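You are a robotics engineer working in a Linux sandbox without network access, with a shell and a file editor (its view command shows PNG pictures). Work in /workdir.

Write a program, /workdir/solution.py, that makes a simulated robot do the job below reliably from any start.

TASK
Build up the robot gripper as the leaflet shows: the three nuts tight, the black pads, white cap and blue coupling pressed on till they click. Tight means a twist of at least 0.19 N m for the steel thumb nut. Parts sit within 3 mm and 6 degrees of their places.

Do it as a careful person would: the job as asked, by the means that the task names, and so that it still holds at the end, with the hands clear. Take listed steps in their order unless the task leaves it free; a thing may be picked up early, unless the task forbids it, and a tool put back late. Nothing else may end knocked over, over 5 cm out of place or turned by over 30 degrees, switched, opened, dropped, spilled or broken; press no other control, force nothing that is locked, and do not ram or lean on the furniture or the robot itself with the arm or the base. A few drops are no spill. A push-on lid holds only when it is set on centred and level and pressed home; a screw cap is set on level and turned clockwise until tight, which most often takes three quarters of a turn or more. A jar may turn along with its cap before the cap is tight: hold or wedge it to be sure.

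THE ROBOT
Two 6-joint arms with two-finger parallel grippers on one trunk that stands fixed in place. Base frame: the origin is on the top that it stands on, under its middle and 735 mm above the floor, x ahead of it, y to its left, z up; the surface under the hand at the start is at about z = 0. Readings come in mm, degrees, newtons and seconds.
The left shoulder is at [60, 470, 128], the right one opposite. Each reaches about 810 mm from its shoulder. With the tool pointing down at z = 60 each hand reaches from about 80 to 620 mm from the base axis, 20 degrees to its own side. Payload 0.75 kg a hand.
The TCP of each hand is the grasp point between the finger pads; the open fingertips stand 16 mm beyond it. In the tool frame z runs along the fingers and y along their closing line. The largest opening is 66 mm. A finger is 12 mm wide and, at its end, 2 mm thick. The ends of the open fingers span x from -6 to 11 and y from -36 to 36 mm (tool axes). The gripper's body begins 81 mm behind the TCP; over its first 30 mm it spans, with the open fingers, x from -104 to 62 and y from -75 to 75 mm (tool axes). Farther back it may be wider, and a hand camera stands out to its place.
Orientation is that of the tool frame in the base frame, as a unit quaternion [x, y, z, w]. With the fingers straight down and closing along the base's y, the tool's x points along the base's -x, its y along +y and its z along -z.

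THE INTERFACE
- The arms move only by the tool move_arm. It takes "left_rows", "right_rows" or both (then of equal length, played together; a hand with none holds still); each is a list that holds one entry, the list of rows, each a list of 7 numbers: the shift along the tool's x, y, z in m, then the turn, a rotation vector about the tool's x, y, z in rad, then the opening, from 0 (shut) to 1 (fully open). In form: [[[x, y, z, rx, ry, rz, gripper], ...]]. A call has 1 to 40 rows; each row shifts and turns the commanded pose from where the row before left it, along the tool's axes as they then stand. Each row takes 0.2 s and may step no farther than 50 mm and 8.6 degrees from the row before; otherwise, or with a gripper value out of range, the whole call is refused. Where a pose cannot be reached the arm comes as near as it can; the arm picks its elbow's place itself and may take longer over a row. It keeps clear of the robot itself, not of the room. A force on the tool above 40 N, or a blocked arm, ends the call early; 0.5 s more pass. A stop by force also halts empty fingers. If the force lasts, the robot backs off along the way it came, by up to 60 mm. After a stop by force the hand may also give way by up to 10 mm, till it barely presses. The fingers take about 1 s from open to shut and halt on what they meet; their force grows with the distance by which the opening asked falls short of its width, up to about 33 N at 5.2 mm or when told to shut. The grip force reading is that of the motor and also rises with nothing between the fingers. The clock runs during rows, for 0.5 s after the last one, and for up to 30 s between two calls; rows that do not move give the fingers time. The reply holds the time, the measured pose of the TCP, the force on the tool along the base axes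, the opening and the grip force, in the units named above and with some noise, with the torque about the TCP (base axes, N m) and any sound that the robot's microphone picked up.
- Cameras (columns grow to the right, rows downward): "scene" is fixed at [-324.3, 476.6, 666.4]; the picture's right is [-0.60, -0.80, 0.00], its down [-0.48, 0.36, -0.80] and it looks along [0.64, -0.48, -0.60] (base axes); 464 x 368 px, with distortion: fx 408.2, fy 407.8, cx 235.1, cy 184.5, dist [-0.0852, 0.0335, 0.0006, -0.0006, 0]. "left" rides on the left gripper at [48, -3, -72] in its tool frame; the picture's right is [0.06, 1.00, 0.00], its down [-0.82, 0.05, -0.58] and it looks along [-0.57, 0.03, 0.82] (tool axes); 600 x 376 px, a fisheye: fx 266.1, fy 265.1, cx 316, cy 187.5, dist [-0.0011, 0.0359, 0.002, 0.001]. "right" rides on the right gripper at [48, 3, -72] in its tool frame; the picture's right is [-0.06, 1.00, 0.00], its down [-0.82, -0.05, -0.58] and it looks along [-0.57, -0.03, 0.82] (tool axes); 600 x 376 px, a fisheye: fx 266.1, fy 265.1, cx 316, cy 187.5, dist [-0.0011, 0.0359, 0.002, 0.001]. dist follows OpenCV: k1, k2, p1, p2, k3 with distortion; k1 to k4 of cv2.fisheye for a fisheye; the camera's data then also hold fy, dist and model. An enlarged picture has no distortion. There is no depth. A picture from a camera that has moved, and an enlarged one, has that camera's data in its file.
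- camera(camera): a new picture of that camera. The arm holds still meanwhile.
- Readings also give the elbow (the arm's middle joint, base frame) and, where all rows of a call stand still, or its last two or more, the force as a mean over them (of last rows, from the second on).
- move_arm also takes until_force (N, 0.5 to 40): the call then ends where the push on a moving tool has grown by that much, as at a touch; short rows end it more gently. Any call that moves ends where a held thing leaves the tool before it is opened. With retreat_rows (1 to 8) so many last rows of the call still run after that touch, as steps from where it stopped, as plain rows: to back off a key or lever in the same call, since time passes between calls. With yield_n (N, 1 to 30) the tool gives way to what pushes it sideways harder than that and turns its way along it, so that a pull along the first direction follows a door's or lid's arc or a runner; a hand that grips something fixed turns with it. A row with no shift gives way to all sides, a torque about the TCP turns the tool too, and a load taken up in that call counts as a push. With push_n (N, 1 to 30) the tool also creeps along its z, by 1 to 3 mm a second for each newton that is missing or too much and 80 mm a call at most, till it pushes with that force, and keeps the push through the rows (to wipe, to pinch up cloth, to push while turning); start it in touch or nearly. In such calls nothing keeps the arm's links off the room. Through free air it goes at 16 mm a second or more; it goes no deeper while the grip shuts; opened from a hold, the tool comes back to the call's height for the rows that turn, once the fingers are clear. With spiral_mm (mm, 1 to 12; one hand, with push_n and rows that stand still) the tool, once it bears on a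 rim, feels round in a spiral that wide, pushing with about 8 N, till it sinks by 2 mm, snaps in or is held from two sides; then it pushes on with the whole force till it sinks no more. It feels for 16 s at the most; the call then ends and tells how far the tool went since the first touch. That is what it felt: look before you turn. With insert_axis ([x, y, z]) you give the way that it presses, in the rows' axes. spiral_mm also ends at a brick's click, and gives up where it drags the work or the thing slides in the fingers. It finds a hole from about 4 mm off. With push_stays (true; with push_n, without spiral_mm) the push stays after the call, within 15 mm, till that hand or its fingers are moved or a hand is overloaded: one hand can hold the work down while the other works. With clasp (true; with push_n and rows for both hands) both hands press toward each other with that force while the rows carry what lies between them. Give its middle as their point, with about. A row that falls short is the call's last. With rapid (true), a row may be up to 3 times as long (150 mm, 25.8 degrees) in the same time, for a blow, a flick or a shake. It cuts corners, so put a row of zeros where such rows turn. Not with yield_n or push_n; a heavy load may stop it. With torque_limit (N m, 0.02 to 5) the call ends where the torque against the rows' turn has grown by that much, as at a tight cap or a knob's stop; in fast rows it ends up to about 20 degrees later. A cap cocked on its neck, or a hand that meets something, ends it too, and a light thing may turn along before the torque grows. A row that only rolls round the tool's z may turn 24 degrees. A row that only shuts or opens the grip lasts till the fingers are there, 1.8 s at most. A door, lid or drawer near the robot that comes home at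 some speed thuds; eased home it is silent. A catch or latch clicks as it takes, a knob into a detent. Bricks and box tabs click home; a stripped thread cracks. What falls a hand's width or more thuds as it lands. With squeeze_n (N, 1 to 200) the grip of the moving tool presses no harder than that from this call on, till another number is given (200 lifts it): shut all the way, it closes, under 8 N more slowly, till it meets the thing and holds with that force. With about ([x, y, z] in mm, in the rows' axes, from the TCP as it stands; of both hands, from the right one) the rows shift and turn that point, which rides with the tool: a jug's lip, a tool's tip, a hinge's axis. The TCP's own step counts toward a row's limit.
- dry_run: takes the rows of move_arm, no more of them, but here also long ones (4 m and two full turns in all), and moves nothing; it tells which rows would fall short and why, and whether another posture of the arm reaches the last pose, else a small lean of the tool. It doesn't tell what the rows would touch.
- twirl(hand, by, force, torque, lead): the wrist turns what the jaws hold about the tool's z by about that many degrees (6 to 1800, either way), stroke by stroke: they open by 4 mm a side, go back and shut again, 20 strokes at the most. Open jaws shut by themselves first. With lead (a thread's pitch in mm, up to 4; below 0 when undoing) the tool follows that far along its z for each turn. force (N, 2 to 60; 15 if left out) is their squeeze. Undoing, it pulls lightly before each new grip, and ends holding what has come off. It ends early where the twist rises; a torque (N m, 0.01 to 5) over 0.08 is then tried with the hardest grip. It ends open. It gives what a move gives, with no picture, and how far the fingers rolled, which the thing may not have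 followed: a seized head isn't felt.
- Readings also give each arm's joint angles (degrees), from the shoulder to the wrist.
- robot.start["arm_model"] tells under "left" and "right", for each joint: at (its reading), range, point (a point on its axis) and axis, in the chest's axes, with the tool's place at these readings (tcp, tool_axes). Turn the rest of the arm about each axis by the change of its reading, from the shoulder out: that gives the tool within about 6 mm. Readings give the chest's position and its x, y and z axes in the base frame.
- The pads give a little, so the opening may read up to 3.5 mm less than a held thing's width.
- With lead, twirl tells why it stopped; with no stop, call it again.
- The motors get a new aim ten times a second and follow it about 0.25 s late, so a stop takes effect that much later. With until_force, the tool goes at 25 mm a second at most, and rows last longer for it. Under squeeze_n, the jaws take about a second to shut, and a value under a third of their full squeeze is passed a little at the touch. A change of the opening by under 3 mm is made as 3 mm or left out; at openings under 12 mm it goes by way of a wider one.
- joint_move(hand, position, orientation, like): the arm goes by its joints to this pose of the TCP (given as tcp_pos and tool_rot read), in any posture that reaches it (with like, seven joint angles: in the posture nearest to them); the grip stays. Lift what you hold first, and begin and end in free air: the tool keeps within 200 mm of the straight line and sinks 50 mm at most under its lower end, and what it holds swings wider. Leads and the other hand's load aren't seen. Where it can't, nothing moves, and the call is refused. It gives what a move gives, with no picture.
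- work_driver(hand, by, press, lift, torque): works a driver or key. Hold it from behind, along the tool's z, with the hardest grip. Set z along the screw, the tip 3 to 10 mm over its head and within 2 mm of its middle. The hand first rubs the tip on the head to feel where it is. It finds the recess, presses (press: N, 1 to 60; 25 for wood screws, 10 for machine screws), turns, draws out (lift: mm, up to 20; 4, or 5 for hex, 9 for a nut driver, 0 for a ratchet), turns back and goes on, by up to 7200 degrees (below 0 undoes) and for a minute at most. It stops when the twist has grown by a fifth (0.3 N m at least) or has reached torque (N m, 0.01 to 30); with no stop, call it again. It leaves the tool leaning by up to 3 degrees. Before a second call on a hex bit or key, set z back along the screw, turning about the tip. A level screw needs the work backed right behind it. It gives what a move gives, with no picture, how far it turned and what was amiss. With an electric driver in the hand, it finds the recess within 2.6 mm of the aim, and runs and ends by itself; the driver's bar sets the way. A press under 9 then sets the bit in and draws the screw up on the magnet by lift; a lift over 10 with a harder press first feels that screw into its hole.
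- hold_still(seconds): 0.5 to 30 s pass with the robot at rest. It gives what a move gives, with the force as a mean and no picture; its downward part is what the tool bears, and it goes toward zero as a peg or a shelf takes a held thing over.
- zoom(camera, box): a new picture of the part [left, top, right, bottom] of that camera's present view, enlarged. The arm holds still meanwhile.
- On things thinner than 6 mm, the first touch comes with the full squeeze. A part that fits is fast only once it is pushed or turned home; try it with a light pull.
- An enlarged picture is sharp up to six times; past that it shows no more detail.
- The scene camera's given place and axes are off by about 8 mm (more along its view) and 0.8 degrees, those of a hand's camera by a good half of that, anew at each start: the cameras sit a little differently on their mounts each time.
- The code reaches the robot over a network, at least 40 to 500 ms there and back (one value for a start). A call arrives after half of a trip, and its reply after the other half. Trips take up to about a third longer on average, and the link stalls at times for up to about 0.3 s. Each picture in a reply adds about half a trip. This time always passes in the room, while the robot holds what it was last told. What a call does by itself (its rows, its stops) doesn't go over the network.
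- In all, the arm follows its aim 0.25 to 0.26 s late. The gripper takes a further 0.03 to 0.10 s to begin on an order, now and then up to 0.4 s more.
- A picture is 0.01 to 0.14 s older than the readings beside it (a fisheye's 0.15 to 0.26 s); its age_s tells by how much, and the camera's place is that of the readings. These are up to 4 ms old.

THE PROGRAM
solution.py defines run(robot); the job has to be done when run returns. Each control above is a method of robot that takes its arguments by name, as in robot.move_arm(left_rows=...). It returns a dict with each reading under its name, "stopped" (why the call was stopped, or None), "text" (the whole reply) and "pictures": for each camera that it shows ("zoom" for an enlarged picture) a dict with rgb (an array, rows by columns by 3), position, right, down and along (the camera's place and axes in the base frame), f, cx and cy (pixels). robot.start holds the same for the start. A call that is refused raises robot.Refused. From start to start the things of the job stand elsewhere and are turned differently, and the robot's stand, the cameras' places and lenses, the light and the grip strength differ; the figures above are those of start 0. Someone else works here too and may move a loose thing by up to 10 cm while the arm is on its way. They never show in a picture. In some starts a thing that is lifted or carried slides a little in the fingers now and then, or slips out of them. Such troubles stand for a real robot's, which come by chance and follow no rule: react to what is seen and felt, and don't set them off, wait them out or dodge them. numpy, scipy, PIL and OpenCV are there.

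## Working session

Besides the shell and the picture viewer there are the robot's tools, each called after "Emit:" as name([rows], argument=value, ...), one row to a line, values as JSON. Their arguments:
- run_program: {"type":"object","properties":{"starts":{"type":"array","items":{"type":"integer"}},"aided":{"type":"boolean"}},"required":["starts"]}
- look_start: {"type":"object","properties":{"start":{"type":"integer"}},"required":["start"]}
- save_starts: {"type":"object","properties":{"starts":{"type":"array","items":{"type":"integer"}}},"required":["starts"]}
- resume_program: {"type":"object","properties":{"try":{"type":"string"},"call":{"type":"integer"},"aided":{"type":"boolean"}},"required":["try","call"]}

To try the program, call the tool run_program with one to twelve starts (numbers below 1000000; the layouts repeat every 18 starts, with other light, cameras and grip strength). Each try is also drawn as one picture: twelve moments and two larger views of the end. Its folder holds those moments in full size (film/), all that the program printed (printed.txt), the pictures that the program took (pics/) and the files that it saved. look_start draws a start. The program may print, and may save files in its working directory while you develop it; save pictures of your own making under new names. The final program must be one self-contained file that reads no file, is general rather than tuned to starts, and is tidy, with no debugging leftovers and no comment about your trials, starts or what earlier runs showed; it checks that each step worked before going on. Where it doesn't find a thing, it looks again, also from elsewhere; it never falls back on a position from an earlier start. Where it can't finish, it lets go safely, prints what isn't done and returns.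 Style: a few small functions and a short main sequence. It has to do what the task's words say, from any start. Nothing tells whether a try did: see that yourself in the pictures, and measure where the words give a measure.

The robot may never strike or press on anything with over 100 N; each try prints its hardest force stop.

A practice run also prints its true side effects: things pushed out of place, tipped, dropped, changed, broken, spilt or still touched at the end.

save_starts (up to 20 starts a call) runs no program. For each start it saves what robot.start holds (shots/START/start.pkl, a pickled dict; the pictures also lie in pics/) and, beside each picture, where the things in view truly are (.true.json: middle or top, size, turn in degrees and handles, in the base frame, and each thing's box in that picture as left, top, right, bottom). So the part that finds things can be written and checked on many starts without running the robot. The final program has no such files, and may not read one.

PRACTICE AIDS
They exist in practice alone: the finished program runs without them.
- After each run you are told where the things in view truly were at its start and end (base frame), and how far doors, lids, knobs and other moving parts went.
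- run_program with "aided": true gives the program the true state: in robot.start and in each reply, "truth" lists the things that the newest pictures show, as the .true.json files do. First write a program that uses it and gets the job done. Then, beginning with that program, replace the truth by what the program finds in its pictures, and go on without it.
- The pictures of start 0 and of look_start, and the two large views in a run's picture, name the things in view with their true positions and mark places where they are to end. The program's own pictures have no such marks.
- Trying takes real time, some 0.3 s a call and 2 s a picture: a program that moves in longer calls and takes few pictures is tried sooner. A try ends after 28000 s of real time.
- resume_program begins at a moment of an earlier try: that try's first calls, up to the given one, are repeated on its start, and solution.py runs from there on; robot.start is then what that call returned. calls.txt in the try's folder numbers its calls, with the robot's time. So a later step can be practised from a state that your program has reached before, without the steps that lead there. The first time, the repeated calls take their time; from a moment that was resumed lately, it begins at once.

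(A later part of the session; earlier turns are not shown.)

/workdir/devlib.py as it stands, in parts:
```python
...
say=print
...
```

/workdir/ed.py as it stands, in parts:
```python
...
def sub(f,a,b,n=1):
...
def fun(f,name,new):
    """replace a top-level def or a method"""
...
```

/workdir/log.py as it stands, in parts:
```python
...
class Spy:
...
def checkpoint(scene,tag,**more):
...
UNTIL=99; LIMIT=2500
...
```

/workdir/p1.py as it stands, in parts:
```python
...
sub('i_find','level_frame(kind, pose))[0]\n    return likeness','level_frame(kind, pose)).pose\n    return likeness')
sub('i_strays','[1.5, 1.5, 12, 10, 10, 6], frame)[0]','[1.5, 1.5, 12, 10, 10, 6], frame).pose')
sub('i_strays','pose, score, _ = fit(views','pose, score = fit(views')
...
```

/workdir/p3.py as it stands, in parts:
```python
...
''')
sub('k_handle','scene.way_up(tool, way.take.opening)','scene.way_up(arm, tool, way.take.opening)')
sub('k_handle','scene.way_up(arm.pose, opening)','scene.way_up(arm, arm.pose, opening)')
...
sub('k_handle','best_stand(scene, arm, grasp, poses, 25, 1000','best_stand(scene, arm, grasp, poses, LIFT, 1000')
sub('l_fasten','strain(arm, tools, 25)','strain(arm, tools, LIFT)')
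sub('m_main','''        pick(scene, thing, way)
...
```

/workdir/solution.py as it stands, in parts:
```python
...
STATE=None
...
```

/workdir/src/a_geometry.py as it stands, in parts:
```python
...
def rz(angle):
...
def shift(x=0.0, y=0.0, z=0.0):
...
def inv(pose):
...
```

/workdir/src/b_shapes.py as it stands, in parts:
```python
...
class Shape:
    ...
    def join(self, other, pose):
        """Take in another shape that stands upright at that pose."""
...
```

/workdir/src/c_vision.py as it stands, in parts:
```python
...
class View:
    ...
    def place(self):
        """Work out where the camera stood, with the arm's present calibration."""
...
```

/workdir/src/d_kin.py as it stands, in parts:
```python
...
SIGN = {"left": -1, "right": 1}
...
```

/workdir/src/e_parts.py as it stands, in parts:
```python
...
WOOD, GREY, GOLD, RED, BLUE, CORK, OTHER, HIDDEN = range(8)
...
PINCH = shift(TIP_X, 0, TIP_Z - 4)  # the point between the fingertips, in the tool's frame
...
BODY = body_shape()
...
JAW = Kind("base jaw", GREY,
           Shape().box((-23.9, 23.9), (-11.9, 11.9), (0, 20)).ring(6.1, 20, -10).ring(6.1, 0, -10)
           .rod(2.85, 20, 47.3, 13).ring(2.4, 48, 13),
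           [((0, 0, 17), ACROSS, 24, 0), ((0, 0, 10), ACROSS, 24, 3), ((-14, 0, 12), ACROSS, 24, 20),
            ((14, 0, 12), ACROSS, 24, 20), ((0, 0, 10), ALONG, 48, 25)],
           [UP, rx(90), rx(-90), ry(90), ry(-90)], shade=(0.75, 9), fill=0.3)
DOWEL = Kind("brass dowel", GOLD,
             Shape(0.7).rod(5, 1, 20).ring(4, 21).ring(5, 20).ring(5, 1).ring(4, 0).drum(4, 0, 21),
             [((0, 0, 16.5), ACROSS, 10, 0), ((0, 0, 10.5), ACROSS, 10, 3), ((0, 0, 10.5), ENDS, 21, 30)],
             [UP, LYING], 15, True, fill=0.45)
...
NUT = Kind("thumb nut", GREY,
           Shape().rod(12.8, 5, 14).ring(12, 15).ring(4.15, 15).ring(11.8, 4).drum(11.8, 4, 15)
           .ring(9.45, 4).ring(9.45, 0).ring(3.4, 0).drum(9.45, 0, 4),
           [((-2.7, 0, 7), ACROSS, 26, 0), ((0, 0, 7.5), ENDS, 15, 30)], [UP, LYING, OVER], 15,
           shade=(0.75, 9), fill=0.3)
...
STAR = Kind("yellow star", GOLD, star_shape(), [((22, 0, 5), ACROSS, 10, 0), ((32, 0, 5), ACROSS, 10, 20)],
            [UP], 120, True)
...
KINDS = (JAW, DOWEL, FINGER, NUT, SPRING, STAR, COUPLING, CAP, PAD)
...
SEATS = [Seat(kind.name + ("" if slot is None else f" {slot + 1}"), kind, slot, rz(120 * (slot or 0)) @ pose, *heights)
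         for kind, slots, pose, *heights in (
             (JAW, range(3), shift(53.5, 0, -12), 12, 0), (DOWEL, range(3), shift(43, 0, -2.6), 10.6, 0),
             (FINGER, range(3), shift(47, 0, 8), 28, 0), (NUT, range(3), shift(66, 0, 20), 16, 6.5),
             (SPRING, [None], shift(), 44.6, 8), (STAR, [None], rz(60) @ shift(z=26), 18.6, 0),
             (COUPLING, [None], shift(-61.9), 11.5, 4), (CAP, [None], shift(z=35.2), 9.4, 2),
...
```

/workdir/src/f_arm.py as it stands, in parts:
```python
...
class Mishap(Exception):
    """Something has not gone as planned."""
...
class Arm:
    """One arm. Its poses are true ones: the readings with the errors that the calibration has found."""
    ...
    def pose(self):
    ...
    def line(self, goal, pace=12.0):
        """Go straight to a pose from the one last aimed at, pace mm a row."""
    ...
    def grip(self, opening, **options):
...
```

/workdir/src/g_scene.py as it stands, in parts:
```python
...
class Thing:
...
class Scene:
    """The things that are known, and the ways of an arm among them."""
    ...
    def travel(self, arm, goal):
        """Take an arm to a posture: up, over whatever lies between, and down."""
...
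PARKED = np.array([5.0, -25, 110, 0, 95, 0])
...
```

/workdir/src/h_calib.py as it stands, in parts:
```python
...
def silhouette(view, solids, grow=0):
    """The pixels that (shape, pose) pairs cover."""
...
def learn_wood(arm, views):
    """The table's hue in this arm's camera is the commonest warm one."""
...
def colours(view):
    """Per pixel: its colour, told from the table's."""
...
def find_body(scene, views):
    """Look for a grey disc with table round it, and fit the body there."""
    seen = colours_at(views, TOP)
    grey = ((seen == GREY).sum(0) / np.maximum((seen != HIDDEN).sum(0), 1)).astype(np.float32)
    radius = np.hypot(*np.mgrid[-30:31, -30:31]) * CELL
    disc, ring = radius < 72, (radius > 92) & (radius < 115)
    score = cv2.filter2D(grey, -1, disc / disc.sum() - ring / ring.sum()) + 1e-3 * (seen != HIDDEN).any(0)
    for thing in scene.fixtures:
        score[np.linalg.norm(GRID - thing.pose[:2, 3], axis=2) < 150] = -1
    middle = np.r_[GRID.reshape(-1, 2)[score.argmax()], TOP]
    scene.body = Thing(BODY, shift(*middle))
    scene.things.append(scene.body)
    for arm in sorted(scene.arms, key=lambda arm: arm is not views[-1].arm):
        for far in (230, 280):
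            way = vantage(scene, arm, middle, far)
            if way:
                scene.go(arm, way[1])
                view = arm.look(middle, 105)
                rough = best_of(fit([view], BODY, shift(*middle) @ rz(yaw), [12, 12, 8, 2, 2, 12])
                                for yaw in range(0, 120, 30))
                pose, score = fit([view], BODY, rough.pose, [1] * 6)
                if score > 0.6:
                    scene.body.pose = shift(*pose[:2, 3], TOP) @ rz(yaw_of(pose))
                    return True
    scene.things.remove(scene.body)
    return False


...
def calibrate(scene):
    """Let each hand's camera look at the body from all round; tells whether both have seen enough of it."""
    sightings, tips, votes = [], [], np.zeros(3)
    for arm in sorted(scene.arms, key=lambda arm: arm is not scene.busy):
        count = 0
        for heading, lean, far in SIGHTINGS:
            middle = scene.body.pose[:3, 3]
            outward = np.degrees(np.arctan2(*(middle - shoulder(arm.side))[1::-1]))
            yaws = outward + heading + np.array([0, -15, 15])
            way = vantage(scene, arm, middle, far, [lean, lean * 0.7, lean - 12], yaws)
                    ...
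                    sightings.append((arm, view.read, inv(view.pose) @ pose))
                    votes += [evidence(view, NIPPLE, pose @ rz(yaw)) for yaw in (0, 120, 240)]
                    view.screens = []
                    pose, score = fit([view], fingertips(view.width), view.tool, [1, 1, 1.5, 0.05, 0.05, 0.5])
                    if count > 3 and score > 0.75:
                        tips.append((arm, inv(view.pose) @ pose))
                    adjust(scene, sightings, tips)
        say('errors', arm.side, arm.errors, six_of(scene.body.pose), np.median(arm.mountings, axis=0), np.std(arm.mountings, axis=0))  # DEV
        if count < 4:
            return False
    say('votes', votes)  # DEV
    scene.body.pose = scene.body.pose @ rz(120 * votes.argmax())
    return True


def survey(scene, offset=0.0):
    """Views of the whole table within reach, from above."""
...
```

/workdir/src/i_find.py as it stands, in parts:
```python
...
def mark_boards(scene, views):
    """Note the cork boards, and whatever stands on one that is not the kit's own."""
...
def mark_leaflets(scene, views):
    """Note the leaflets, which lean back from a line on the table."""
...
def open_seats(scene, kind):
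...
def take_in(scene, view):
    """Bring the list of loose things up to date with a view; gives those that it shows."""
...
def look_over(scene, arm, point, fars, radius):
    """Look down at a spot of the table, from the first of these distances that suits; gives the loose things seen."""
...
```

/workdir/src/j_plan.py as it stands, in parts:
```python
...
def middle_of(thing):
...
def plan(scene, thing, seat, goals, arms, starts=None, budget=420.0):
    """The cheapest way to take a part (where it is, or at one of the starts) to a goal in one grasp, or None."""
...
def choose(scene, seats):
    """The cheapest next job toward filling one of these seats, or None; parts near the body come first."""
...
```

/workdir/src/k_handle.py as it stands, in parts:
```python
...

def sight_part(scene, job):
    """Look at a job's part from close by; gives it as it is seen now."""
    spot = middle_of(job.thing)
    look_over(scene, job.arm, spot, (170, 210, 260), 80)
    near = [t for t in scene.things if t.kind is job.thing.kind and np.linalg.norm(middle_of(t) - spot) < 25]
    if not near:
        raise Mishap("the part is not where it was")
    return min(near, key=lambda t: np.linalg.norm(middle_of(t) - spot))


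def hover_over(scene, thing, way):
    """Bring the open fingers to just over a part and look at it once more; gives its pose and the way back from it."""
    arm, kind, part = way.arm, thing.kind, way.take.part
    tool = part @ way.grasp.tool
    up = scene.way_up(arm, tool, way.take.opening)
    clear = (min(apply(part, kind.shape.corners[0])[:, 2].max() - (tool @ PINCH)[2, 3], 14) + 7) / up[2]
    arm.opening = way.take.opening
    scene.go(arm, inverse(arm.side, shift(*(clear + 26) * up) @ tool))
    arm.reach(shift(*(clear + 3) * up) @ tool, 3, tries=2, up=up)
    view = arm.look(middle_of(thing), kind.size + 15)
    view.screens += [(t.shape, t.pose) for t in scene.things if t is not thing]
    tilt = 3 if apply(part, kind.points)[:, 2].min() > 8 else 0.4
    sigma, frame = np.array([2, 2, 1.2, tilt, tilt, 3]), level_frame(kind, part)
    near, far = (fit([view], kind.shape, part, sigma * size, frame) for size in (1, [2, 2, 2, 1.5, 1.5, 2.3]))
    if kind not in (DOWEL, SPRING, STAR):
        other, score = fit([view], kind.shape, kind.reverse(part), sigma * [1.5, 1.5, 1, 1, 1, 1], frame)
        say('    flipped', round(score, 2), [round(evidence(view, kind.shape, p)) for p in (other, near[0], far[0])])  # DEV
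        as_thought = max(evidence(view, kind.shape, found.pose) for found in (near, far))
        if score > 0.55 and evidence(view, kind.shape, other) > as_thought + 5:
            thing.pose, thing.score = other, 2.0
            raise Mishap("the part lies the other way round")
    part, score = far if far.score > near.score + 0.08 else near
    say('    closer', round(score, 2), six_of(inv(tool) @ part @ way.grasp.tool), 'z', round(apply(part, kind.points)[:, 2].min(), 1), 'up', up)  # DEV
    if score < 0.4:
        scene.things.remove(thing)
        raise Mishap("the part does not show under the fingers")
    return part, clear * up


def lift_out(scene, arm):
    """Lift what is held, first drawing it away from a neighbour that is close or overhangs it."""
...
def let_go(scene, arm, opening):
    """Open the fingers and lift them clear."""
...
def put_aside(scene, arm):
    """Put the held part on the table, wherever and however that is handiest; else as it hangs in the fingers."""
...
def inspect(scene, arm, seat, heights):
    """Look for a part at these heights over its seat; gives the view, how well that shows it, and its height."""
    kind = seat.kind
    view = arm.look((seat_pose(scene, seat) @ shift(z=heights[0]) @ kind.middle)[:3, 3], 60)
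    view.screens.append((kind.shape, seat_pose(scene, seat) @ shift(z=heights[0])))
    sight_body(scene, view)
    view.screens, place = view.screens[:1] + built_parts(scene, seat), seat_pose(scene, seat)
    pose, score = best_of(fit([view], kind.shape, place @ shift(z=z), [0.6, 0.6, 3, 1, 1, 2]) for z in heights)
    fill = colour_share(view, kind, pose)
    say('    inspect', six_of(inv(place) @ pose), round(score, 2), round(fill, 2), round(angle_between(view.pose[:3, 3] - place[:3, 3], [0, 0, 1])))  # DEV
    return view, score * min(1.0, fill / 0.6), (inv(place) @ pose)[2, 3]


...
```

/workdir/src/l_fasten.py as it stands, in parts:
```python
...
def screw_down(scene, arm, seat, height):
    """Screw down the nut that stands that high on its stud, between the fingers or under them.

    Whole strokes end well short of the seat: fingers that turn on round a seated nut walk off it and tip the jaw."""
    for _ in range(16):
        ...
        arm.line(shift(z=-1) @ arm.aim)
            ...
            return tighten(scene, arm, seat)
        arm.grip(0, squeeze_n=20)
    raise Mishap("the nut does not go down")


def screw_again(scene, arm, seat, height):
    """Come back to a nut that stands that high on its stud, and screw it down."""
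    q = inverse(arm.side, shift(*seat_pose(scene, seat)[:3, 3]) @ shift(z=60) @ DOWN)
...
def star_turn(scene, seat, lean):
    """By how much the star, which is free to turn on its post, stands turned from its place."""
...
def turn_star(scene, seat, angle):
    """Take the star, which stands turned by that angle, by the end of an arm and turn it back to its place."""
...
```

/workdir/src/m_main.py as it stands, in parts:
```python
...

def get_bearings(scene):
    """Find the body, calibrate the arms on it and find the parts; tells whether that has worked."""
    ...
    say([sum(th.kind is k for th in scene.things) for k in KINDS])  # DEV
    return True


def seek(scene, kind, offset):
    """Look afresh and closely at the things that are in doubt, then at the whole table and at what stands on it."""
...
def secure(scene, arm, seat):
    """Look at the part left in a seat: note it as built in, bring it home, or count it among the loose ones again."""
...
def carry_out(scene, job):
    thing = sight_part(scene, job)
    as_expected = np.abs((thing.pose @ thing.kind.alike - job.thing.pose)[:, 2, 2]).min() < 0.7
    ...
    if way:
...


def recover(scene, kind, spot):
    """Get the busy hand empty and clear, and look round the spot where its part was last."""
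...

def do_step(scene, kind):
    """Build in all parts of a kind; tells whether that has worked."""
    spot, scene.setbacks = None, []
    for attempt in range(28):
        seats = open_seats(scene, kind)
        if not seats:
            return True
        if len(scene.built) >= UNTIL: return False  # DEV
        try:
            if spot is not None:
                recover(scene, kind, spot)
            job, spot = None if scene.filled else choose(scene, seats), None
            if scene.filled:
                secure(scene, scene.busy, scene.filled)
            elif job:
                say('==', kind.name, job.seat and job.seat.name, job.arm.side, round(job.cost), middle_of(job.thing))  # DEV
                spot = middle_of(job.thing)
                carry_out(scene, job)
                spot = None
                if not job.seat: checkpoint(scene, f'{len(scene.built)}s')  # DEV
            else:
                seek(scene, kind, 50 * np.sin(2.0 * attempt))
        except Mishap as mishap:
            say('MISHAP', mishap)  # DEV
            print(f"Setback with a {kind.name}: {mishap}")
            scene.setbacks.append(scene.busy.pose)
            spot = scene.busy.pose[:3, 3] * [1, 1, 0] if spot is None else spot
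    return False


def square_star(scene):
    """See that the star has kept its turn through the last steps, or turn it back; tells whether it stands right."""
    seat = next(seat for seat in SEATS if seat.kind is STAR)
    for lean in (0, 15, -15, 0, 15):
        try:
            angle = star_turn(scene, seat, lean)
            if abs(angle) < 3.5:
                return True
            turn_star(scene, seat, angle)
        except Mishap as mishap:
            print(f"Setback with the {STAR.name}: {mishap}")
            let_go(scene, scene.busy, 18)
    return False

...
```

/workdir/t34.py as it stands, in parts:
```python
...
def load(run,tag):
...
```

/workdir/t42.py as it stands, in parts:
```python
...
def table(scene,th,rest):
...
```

```bash
cd /workdir && python3 - <<'E'
from ed import *
sub('e_parts','(JAW, range(3), shift(53.5, 0, -12), 12, 0), (DOWEL, range(3), shift(43, 0, -2.6), 10.6, 0),','(JAW, range(3), shift(53.5, 0, -12), 12, 2.5), (DOWEL, range(3), shift(43, 0, -2.6), 10.6, 0),')
fun('k_handle','sight_part','''
def sight_part(scene, job):
    """Look at a job's part from close by; gives it as it is seen now."""
    kind, spot = job.thing.kind, middle_of(job.thing)
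    look_over(scene, job.arm, spot, (170, 210, 260), 80)
    near = [t for t in scene.things if t.kind is kind and np.linalg.norm(middle_of(t) - spot) < 25]
    if not near:
        raise Mishap("the part is not where it was")
    return min(near, key=lambda t: np.linalg.norm(middle_of(t) - spot))
''')
sub('k_handle','''        raise Mishap("the part does not show under the fingers")
''','''        raise Mishap("the part does not show under the fingers")
    if kind is NUT and colour_share(view, kind, part, GOLD) > 0.4:
        thing.kind, thing.score = None, 1.0
        raise Mishap("the nut is of brass")
''')
fun('i_strays','colour_share','''
def colour_share(view, kind, pose, colour=None):
    """How much of a part at that pose shows its own colour, or that one."""
    shown = colours(view)[silhouette(view, [(kind.shape, pose)]) & (colours(view) != HIDDEN)]
    return (shown == (colour or kind.colour)).sum() / max(len(shown), 1)
''')
fun('m_main','get_bearings','''
@contextlib.contextmanager
def guarded(what):
    """Report whatever goes wrong, and go on."""
    try:
        yield
    except Exception as trouble:
        say('MISHAP', trouble, '' if isinstance(trouble, Mishap) else 'BUG ' + __import__('traceback').format_exc())  # DEV
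        print(f"Setback with {what}: {trouble}")


def take_stock(scene, views):
    """Note all that the views show on the table."""
    for view in views:
        view.place()
    mark_boards(scene, views)
    mark_leaflets(scene, views)
    for view in views:
        take_in(scene, view)
    say([sum(th.kind is k for th in scene.things) for k in KINDS])  # DEV


def get_bearings(scene):
    """Find the body, calibrate the arms on it and find the parts; tells whether that has worked."""
    for offset in (0, 60, -40):
        with guarded("the first look round"):
            views = survey(scene, offset)
            for arm in scene.arms:
                learn_wood(arm, views)
            find_body(scene, views)
            calibrate(scene)
            take_stock(scene, views)
            checkpoint(scene, 0)  # DEV
            return True
    return False
''')
sub('h_calib','''    scene.body = Thing(BODY, shift(*middle))
    scene.things.append(scene.body)
''','''    scene.body = Thing(BODY, shift(*middle))
    scene.things = [scene.body]
''')
sub('h_calib','''                    return True
    scene.things.remove(scene.body)
    return False
''','''                    return
    raise Mishap("the gripper's body does not show")
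''')
sub('h_calib','''look at the body from all round; tells whether both have seen enough of it."""''','''look at the body from all round."""''')
sub('h_calib','''        if count < 4:
            return False
''','''        if count < 4:
            raise Mishap(f"the {arm.side} camera has not seen enough of the body")
''')
sub('h_calib','''rz(120 * votes.argmax())
    return True
''','''rz(120 * votes.argmax())
''')
fun('m_main','do_step','''
def do_step(scene, kind):
    """Build in all parts of a kind; tells whether that has worked."""
    spot, scene.setbacks = None, []  # spot: where to look round if something goes wrong
    for attempt in range(28):
        seats = open_seats(scene, kind)
        if not seats:
            return True
        if len(scene.built) >= UNTIL: return False  # DEV
        with guarded("a " + kind.name):
            if spot is not None:
                recover(scene, kind, spot)
            job, spot = None if scene.filled else choose(scene, seats), None
            if scene.filled:
                secure(scene, scene.busy, scene.filled)
            elif job:
                say('==', kind.name, job.seat and job.seat.name, job.arm.side, round(job.cost), middle_of(job.thing))  # DEV
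                spot = middle_of(job.thing)
                carry_out(scene, job)
                spot = None
                if not job.seat: checkpoint(scene, f'{len(scene.built)}s')  # DEV
            else:
                seek(scene, kind, 50 * np.sin(2.0 * attempt))
            continue
        scene.setbacks.append(scene.busy.pose)
        spot = scene.busy.pose[:3, 3] * [1, 1, 0] if spot is None else spot
    return not open_seats(scene, kind)
''')
fun('m_main','square_star','''
def square_star(scene):
    """See that the star has kept its turn through the last steps; else turn it back, or count it as not done."""
    seat = next(seat for seat in SEATS if seat.kind is STAR)
    for lean in (0, 15, -15, 0, 15):
        with guarded("the " + seat.name):
            angle = star_turn(scene, seat, lean)
            if abs(angle) < 3.5:
                return
            turn_star(scene, seat, angle)
    del scene.built[seat.name]
''')
fun('m_main','run','''
def park(scene, arm):
    """Get a hand empty and clear of the work."""
    with guarded(f"the {arm.side} hand"):
        if arm.kind:
            put_aside(scene, arm)
    with guarded(f"the {arm.side} hand"):
        if arm.kind or not arm.opening:
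            let_go(scene, arm, arm.width + 12)
        scene.travel(arm, PARKED)


def run(robot):
    robot = Spy(robot)  # DEV
    scene = Scene([Arm(robot, side) for side in SIGN])
    if STATE: globals()['get_bearings'] = resumed  # DEV
    if get_bearings(scene) and all(do_step(scene, kind) for kind in KINDS):
        square_star(scene)
    for arm in scene.arms:
        park(scene, arm)
    missing = [seat.name for seat in SEATS if seat.name not in scene.built]
    print("Not done: " + ", ".join(missing) if missing else "The gripper is built up.")
''')
sub('l_fasten','''    arm.grip(0, squeeze_n=20)
    arm.line(place @ rz(-angle) @ inv(place) @ arm.aim, 2)
    let_go(scene, arm, 18)
''','''    try:
        arm.grip(0, squeeze_n=20)
        arm.line(place @ rz(-angle) @ inv(place) @ arm.aim, 2)
    finally:
        let_go(scene, arm, 18)
''')
E
cat > t86.py <<'E'
from t34 import *
for run in ('045_start117','045_start104','045_start101'):
    scene=load(run,0); job=choose(scene,open_seats(scene,JAW)); w=plan(scene,job.thing,job.seat,job.goals,[job.arm])
    print(job.cost,w.grasp.cost,w.take.cost,w.put.cost,w.put.opening,(w.grasp.tool@PINCH)[:3,3])
E
python3 t86.py; tail -75 src/m_main.py | head -5; grep -n "Mishap" src/*.py | grep -v raise | cut -c1-140
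```

```text
7.8023040728806485 0 0.5053906842415818 7.296913388639067 36 [ 0.  0. 17.]
7.678055916973084 0 0.3525381188672 7.325517798105884 36 [ 0.  0. 17.]
7.923882549308504 0 0.5752873745184639 7.348595174790041 36 [ 0.  0. 17.]
        scene.filled = under[0] if under else None
    if arm.kind:
        arm.rise(30, upward(arm.aim))
        put_aside(scene, arm)
    else:
src/f_arm.py:3:class Mishap(Exception):
src/k_handle.py:116:    with contextlib.suppress(Mishap):
src/k_handle.py:119:    with contextlib.suppress(Mishap):  # what stops the hand this low bears the part too
src/m_main.py:9:        say('MISHAP', trouble, '' if isinstance(trouble, Mishap) else 'BUG ' + __import__('traceback').format_exc())  # DEV
```

```bash
cd /workdir && python3 - <<'E'
from ed import *
sub('m_main','''            continue
        scene.setbacks.append(scene.busy.pose)
''','''            continue
        scene.setbacks.append(scene.busy.pose)  # only a setback leads here
''')
E
python3 build.py && python3 -m pyflakes solution.py 2>&1 | head; awk 'length>120' solution.py | wc -l; python3 build.py log.py LIMIT=2100 && python3 -c "import runpy;runpy.run_path('solution.py')" && rm -f log.txt && cp -r src src_bak14
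```

```text
python3.13: No module named pyflakes
0
```

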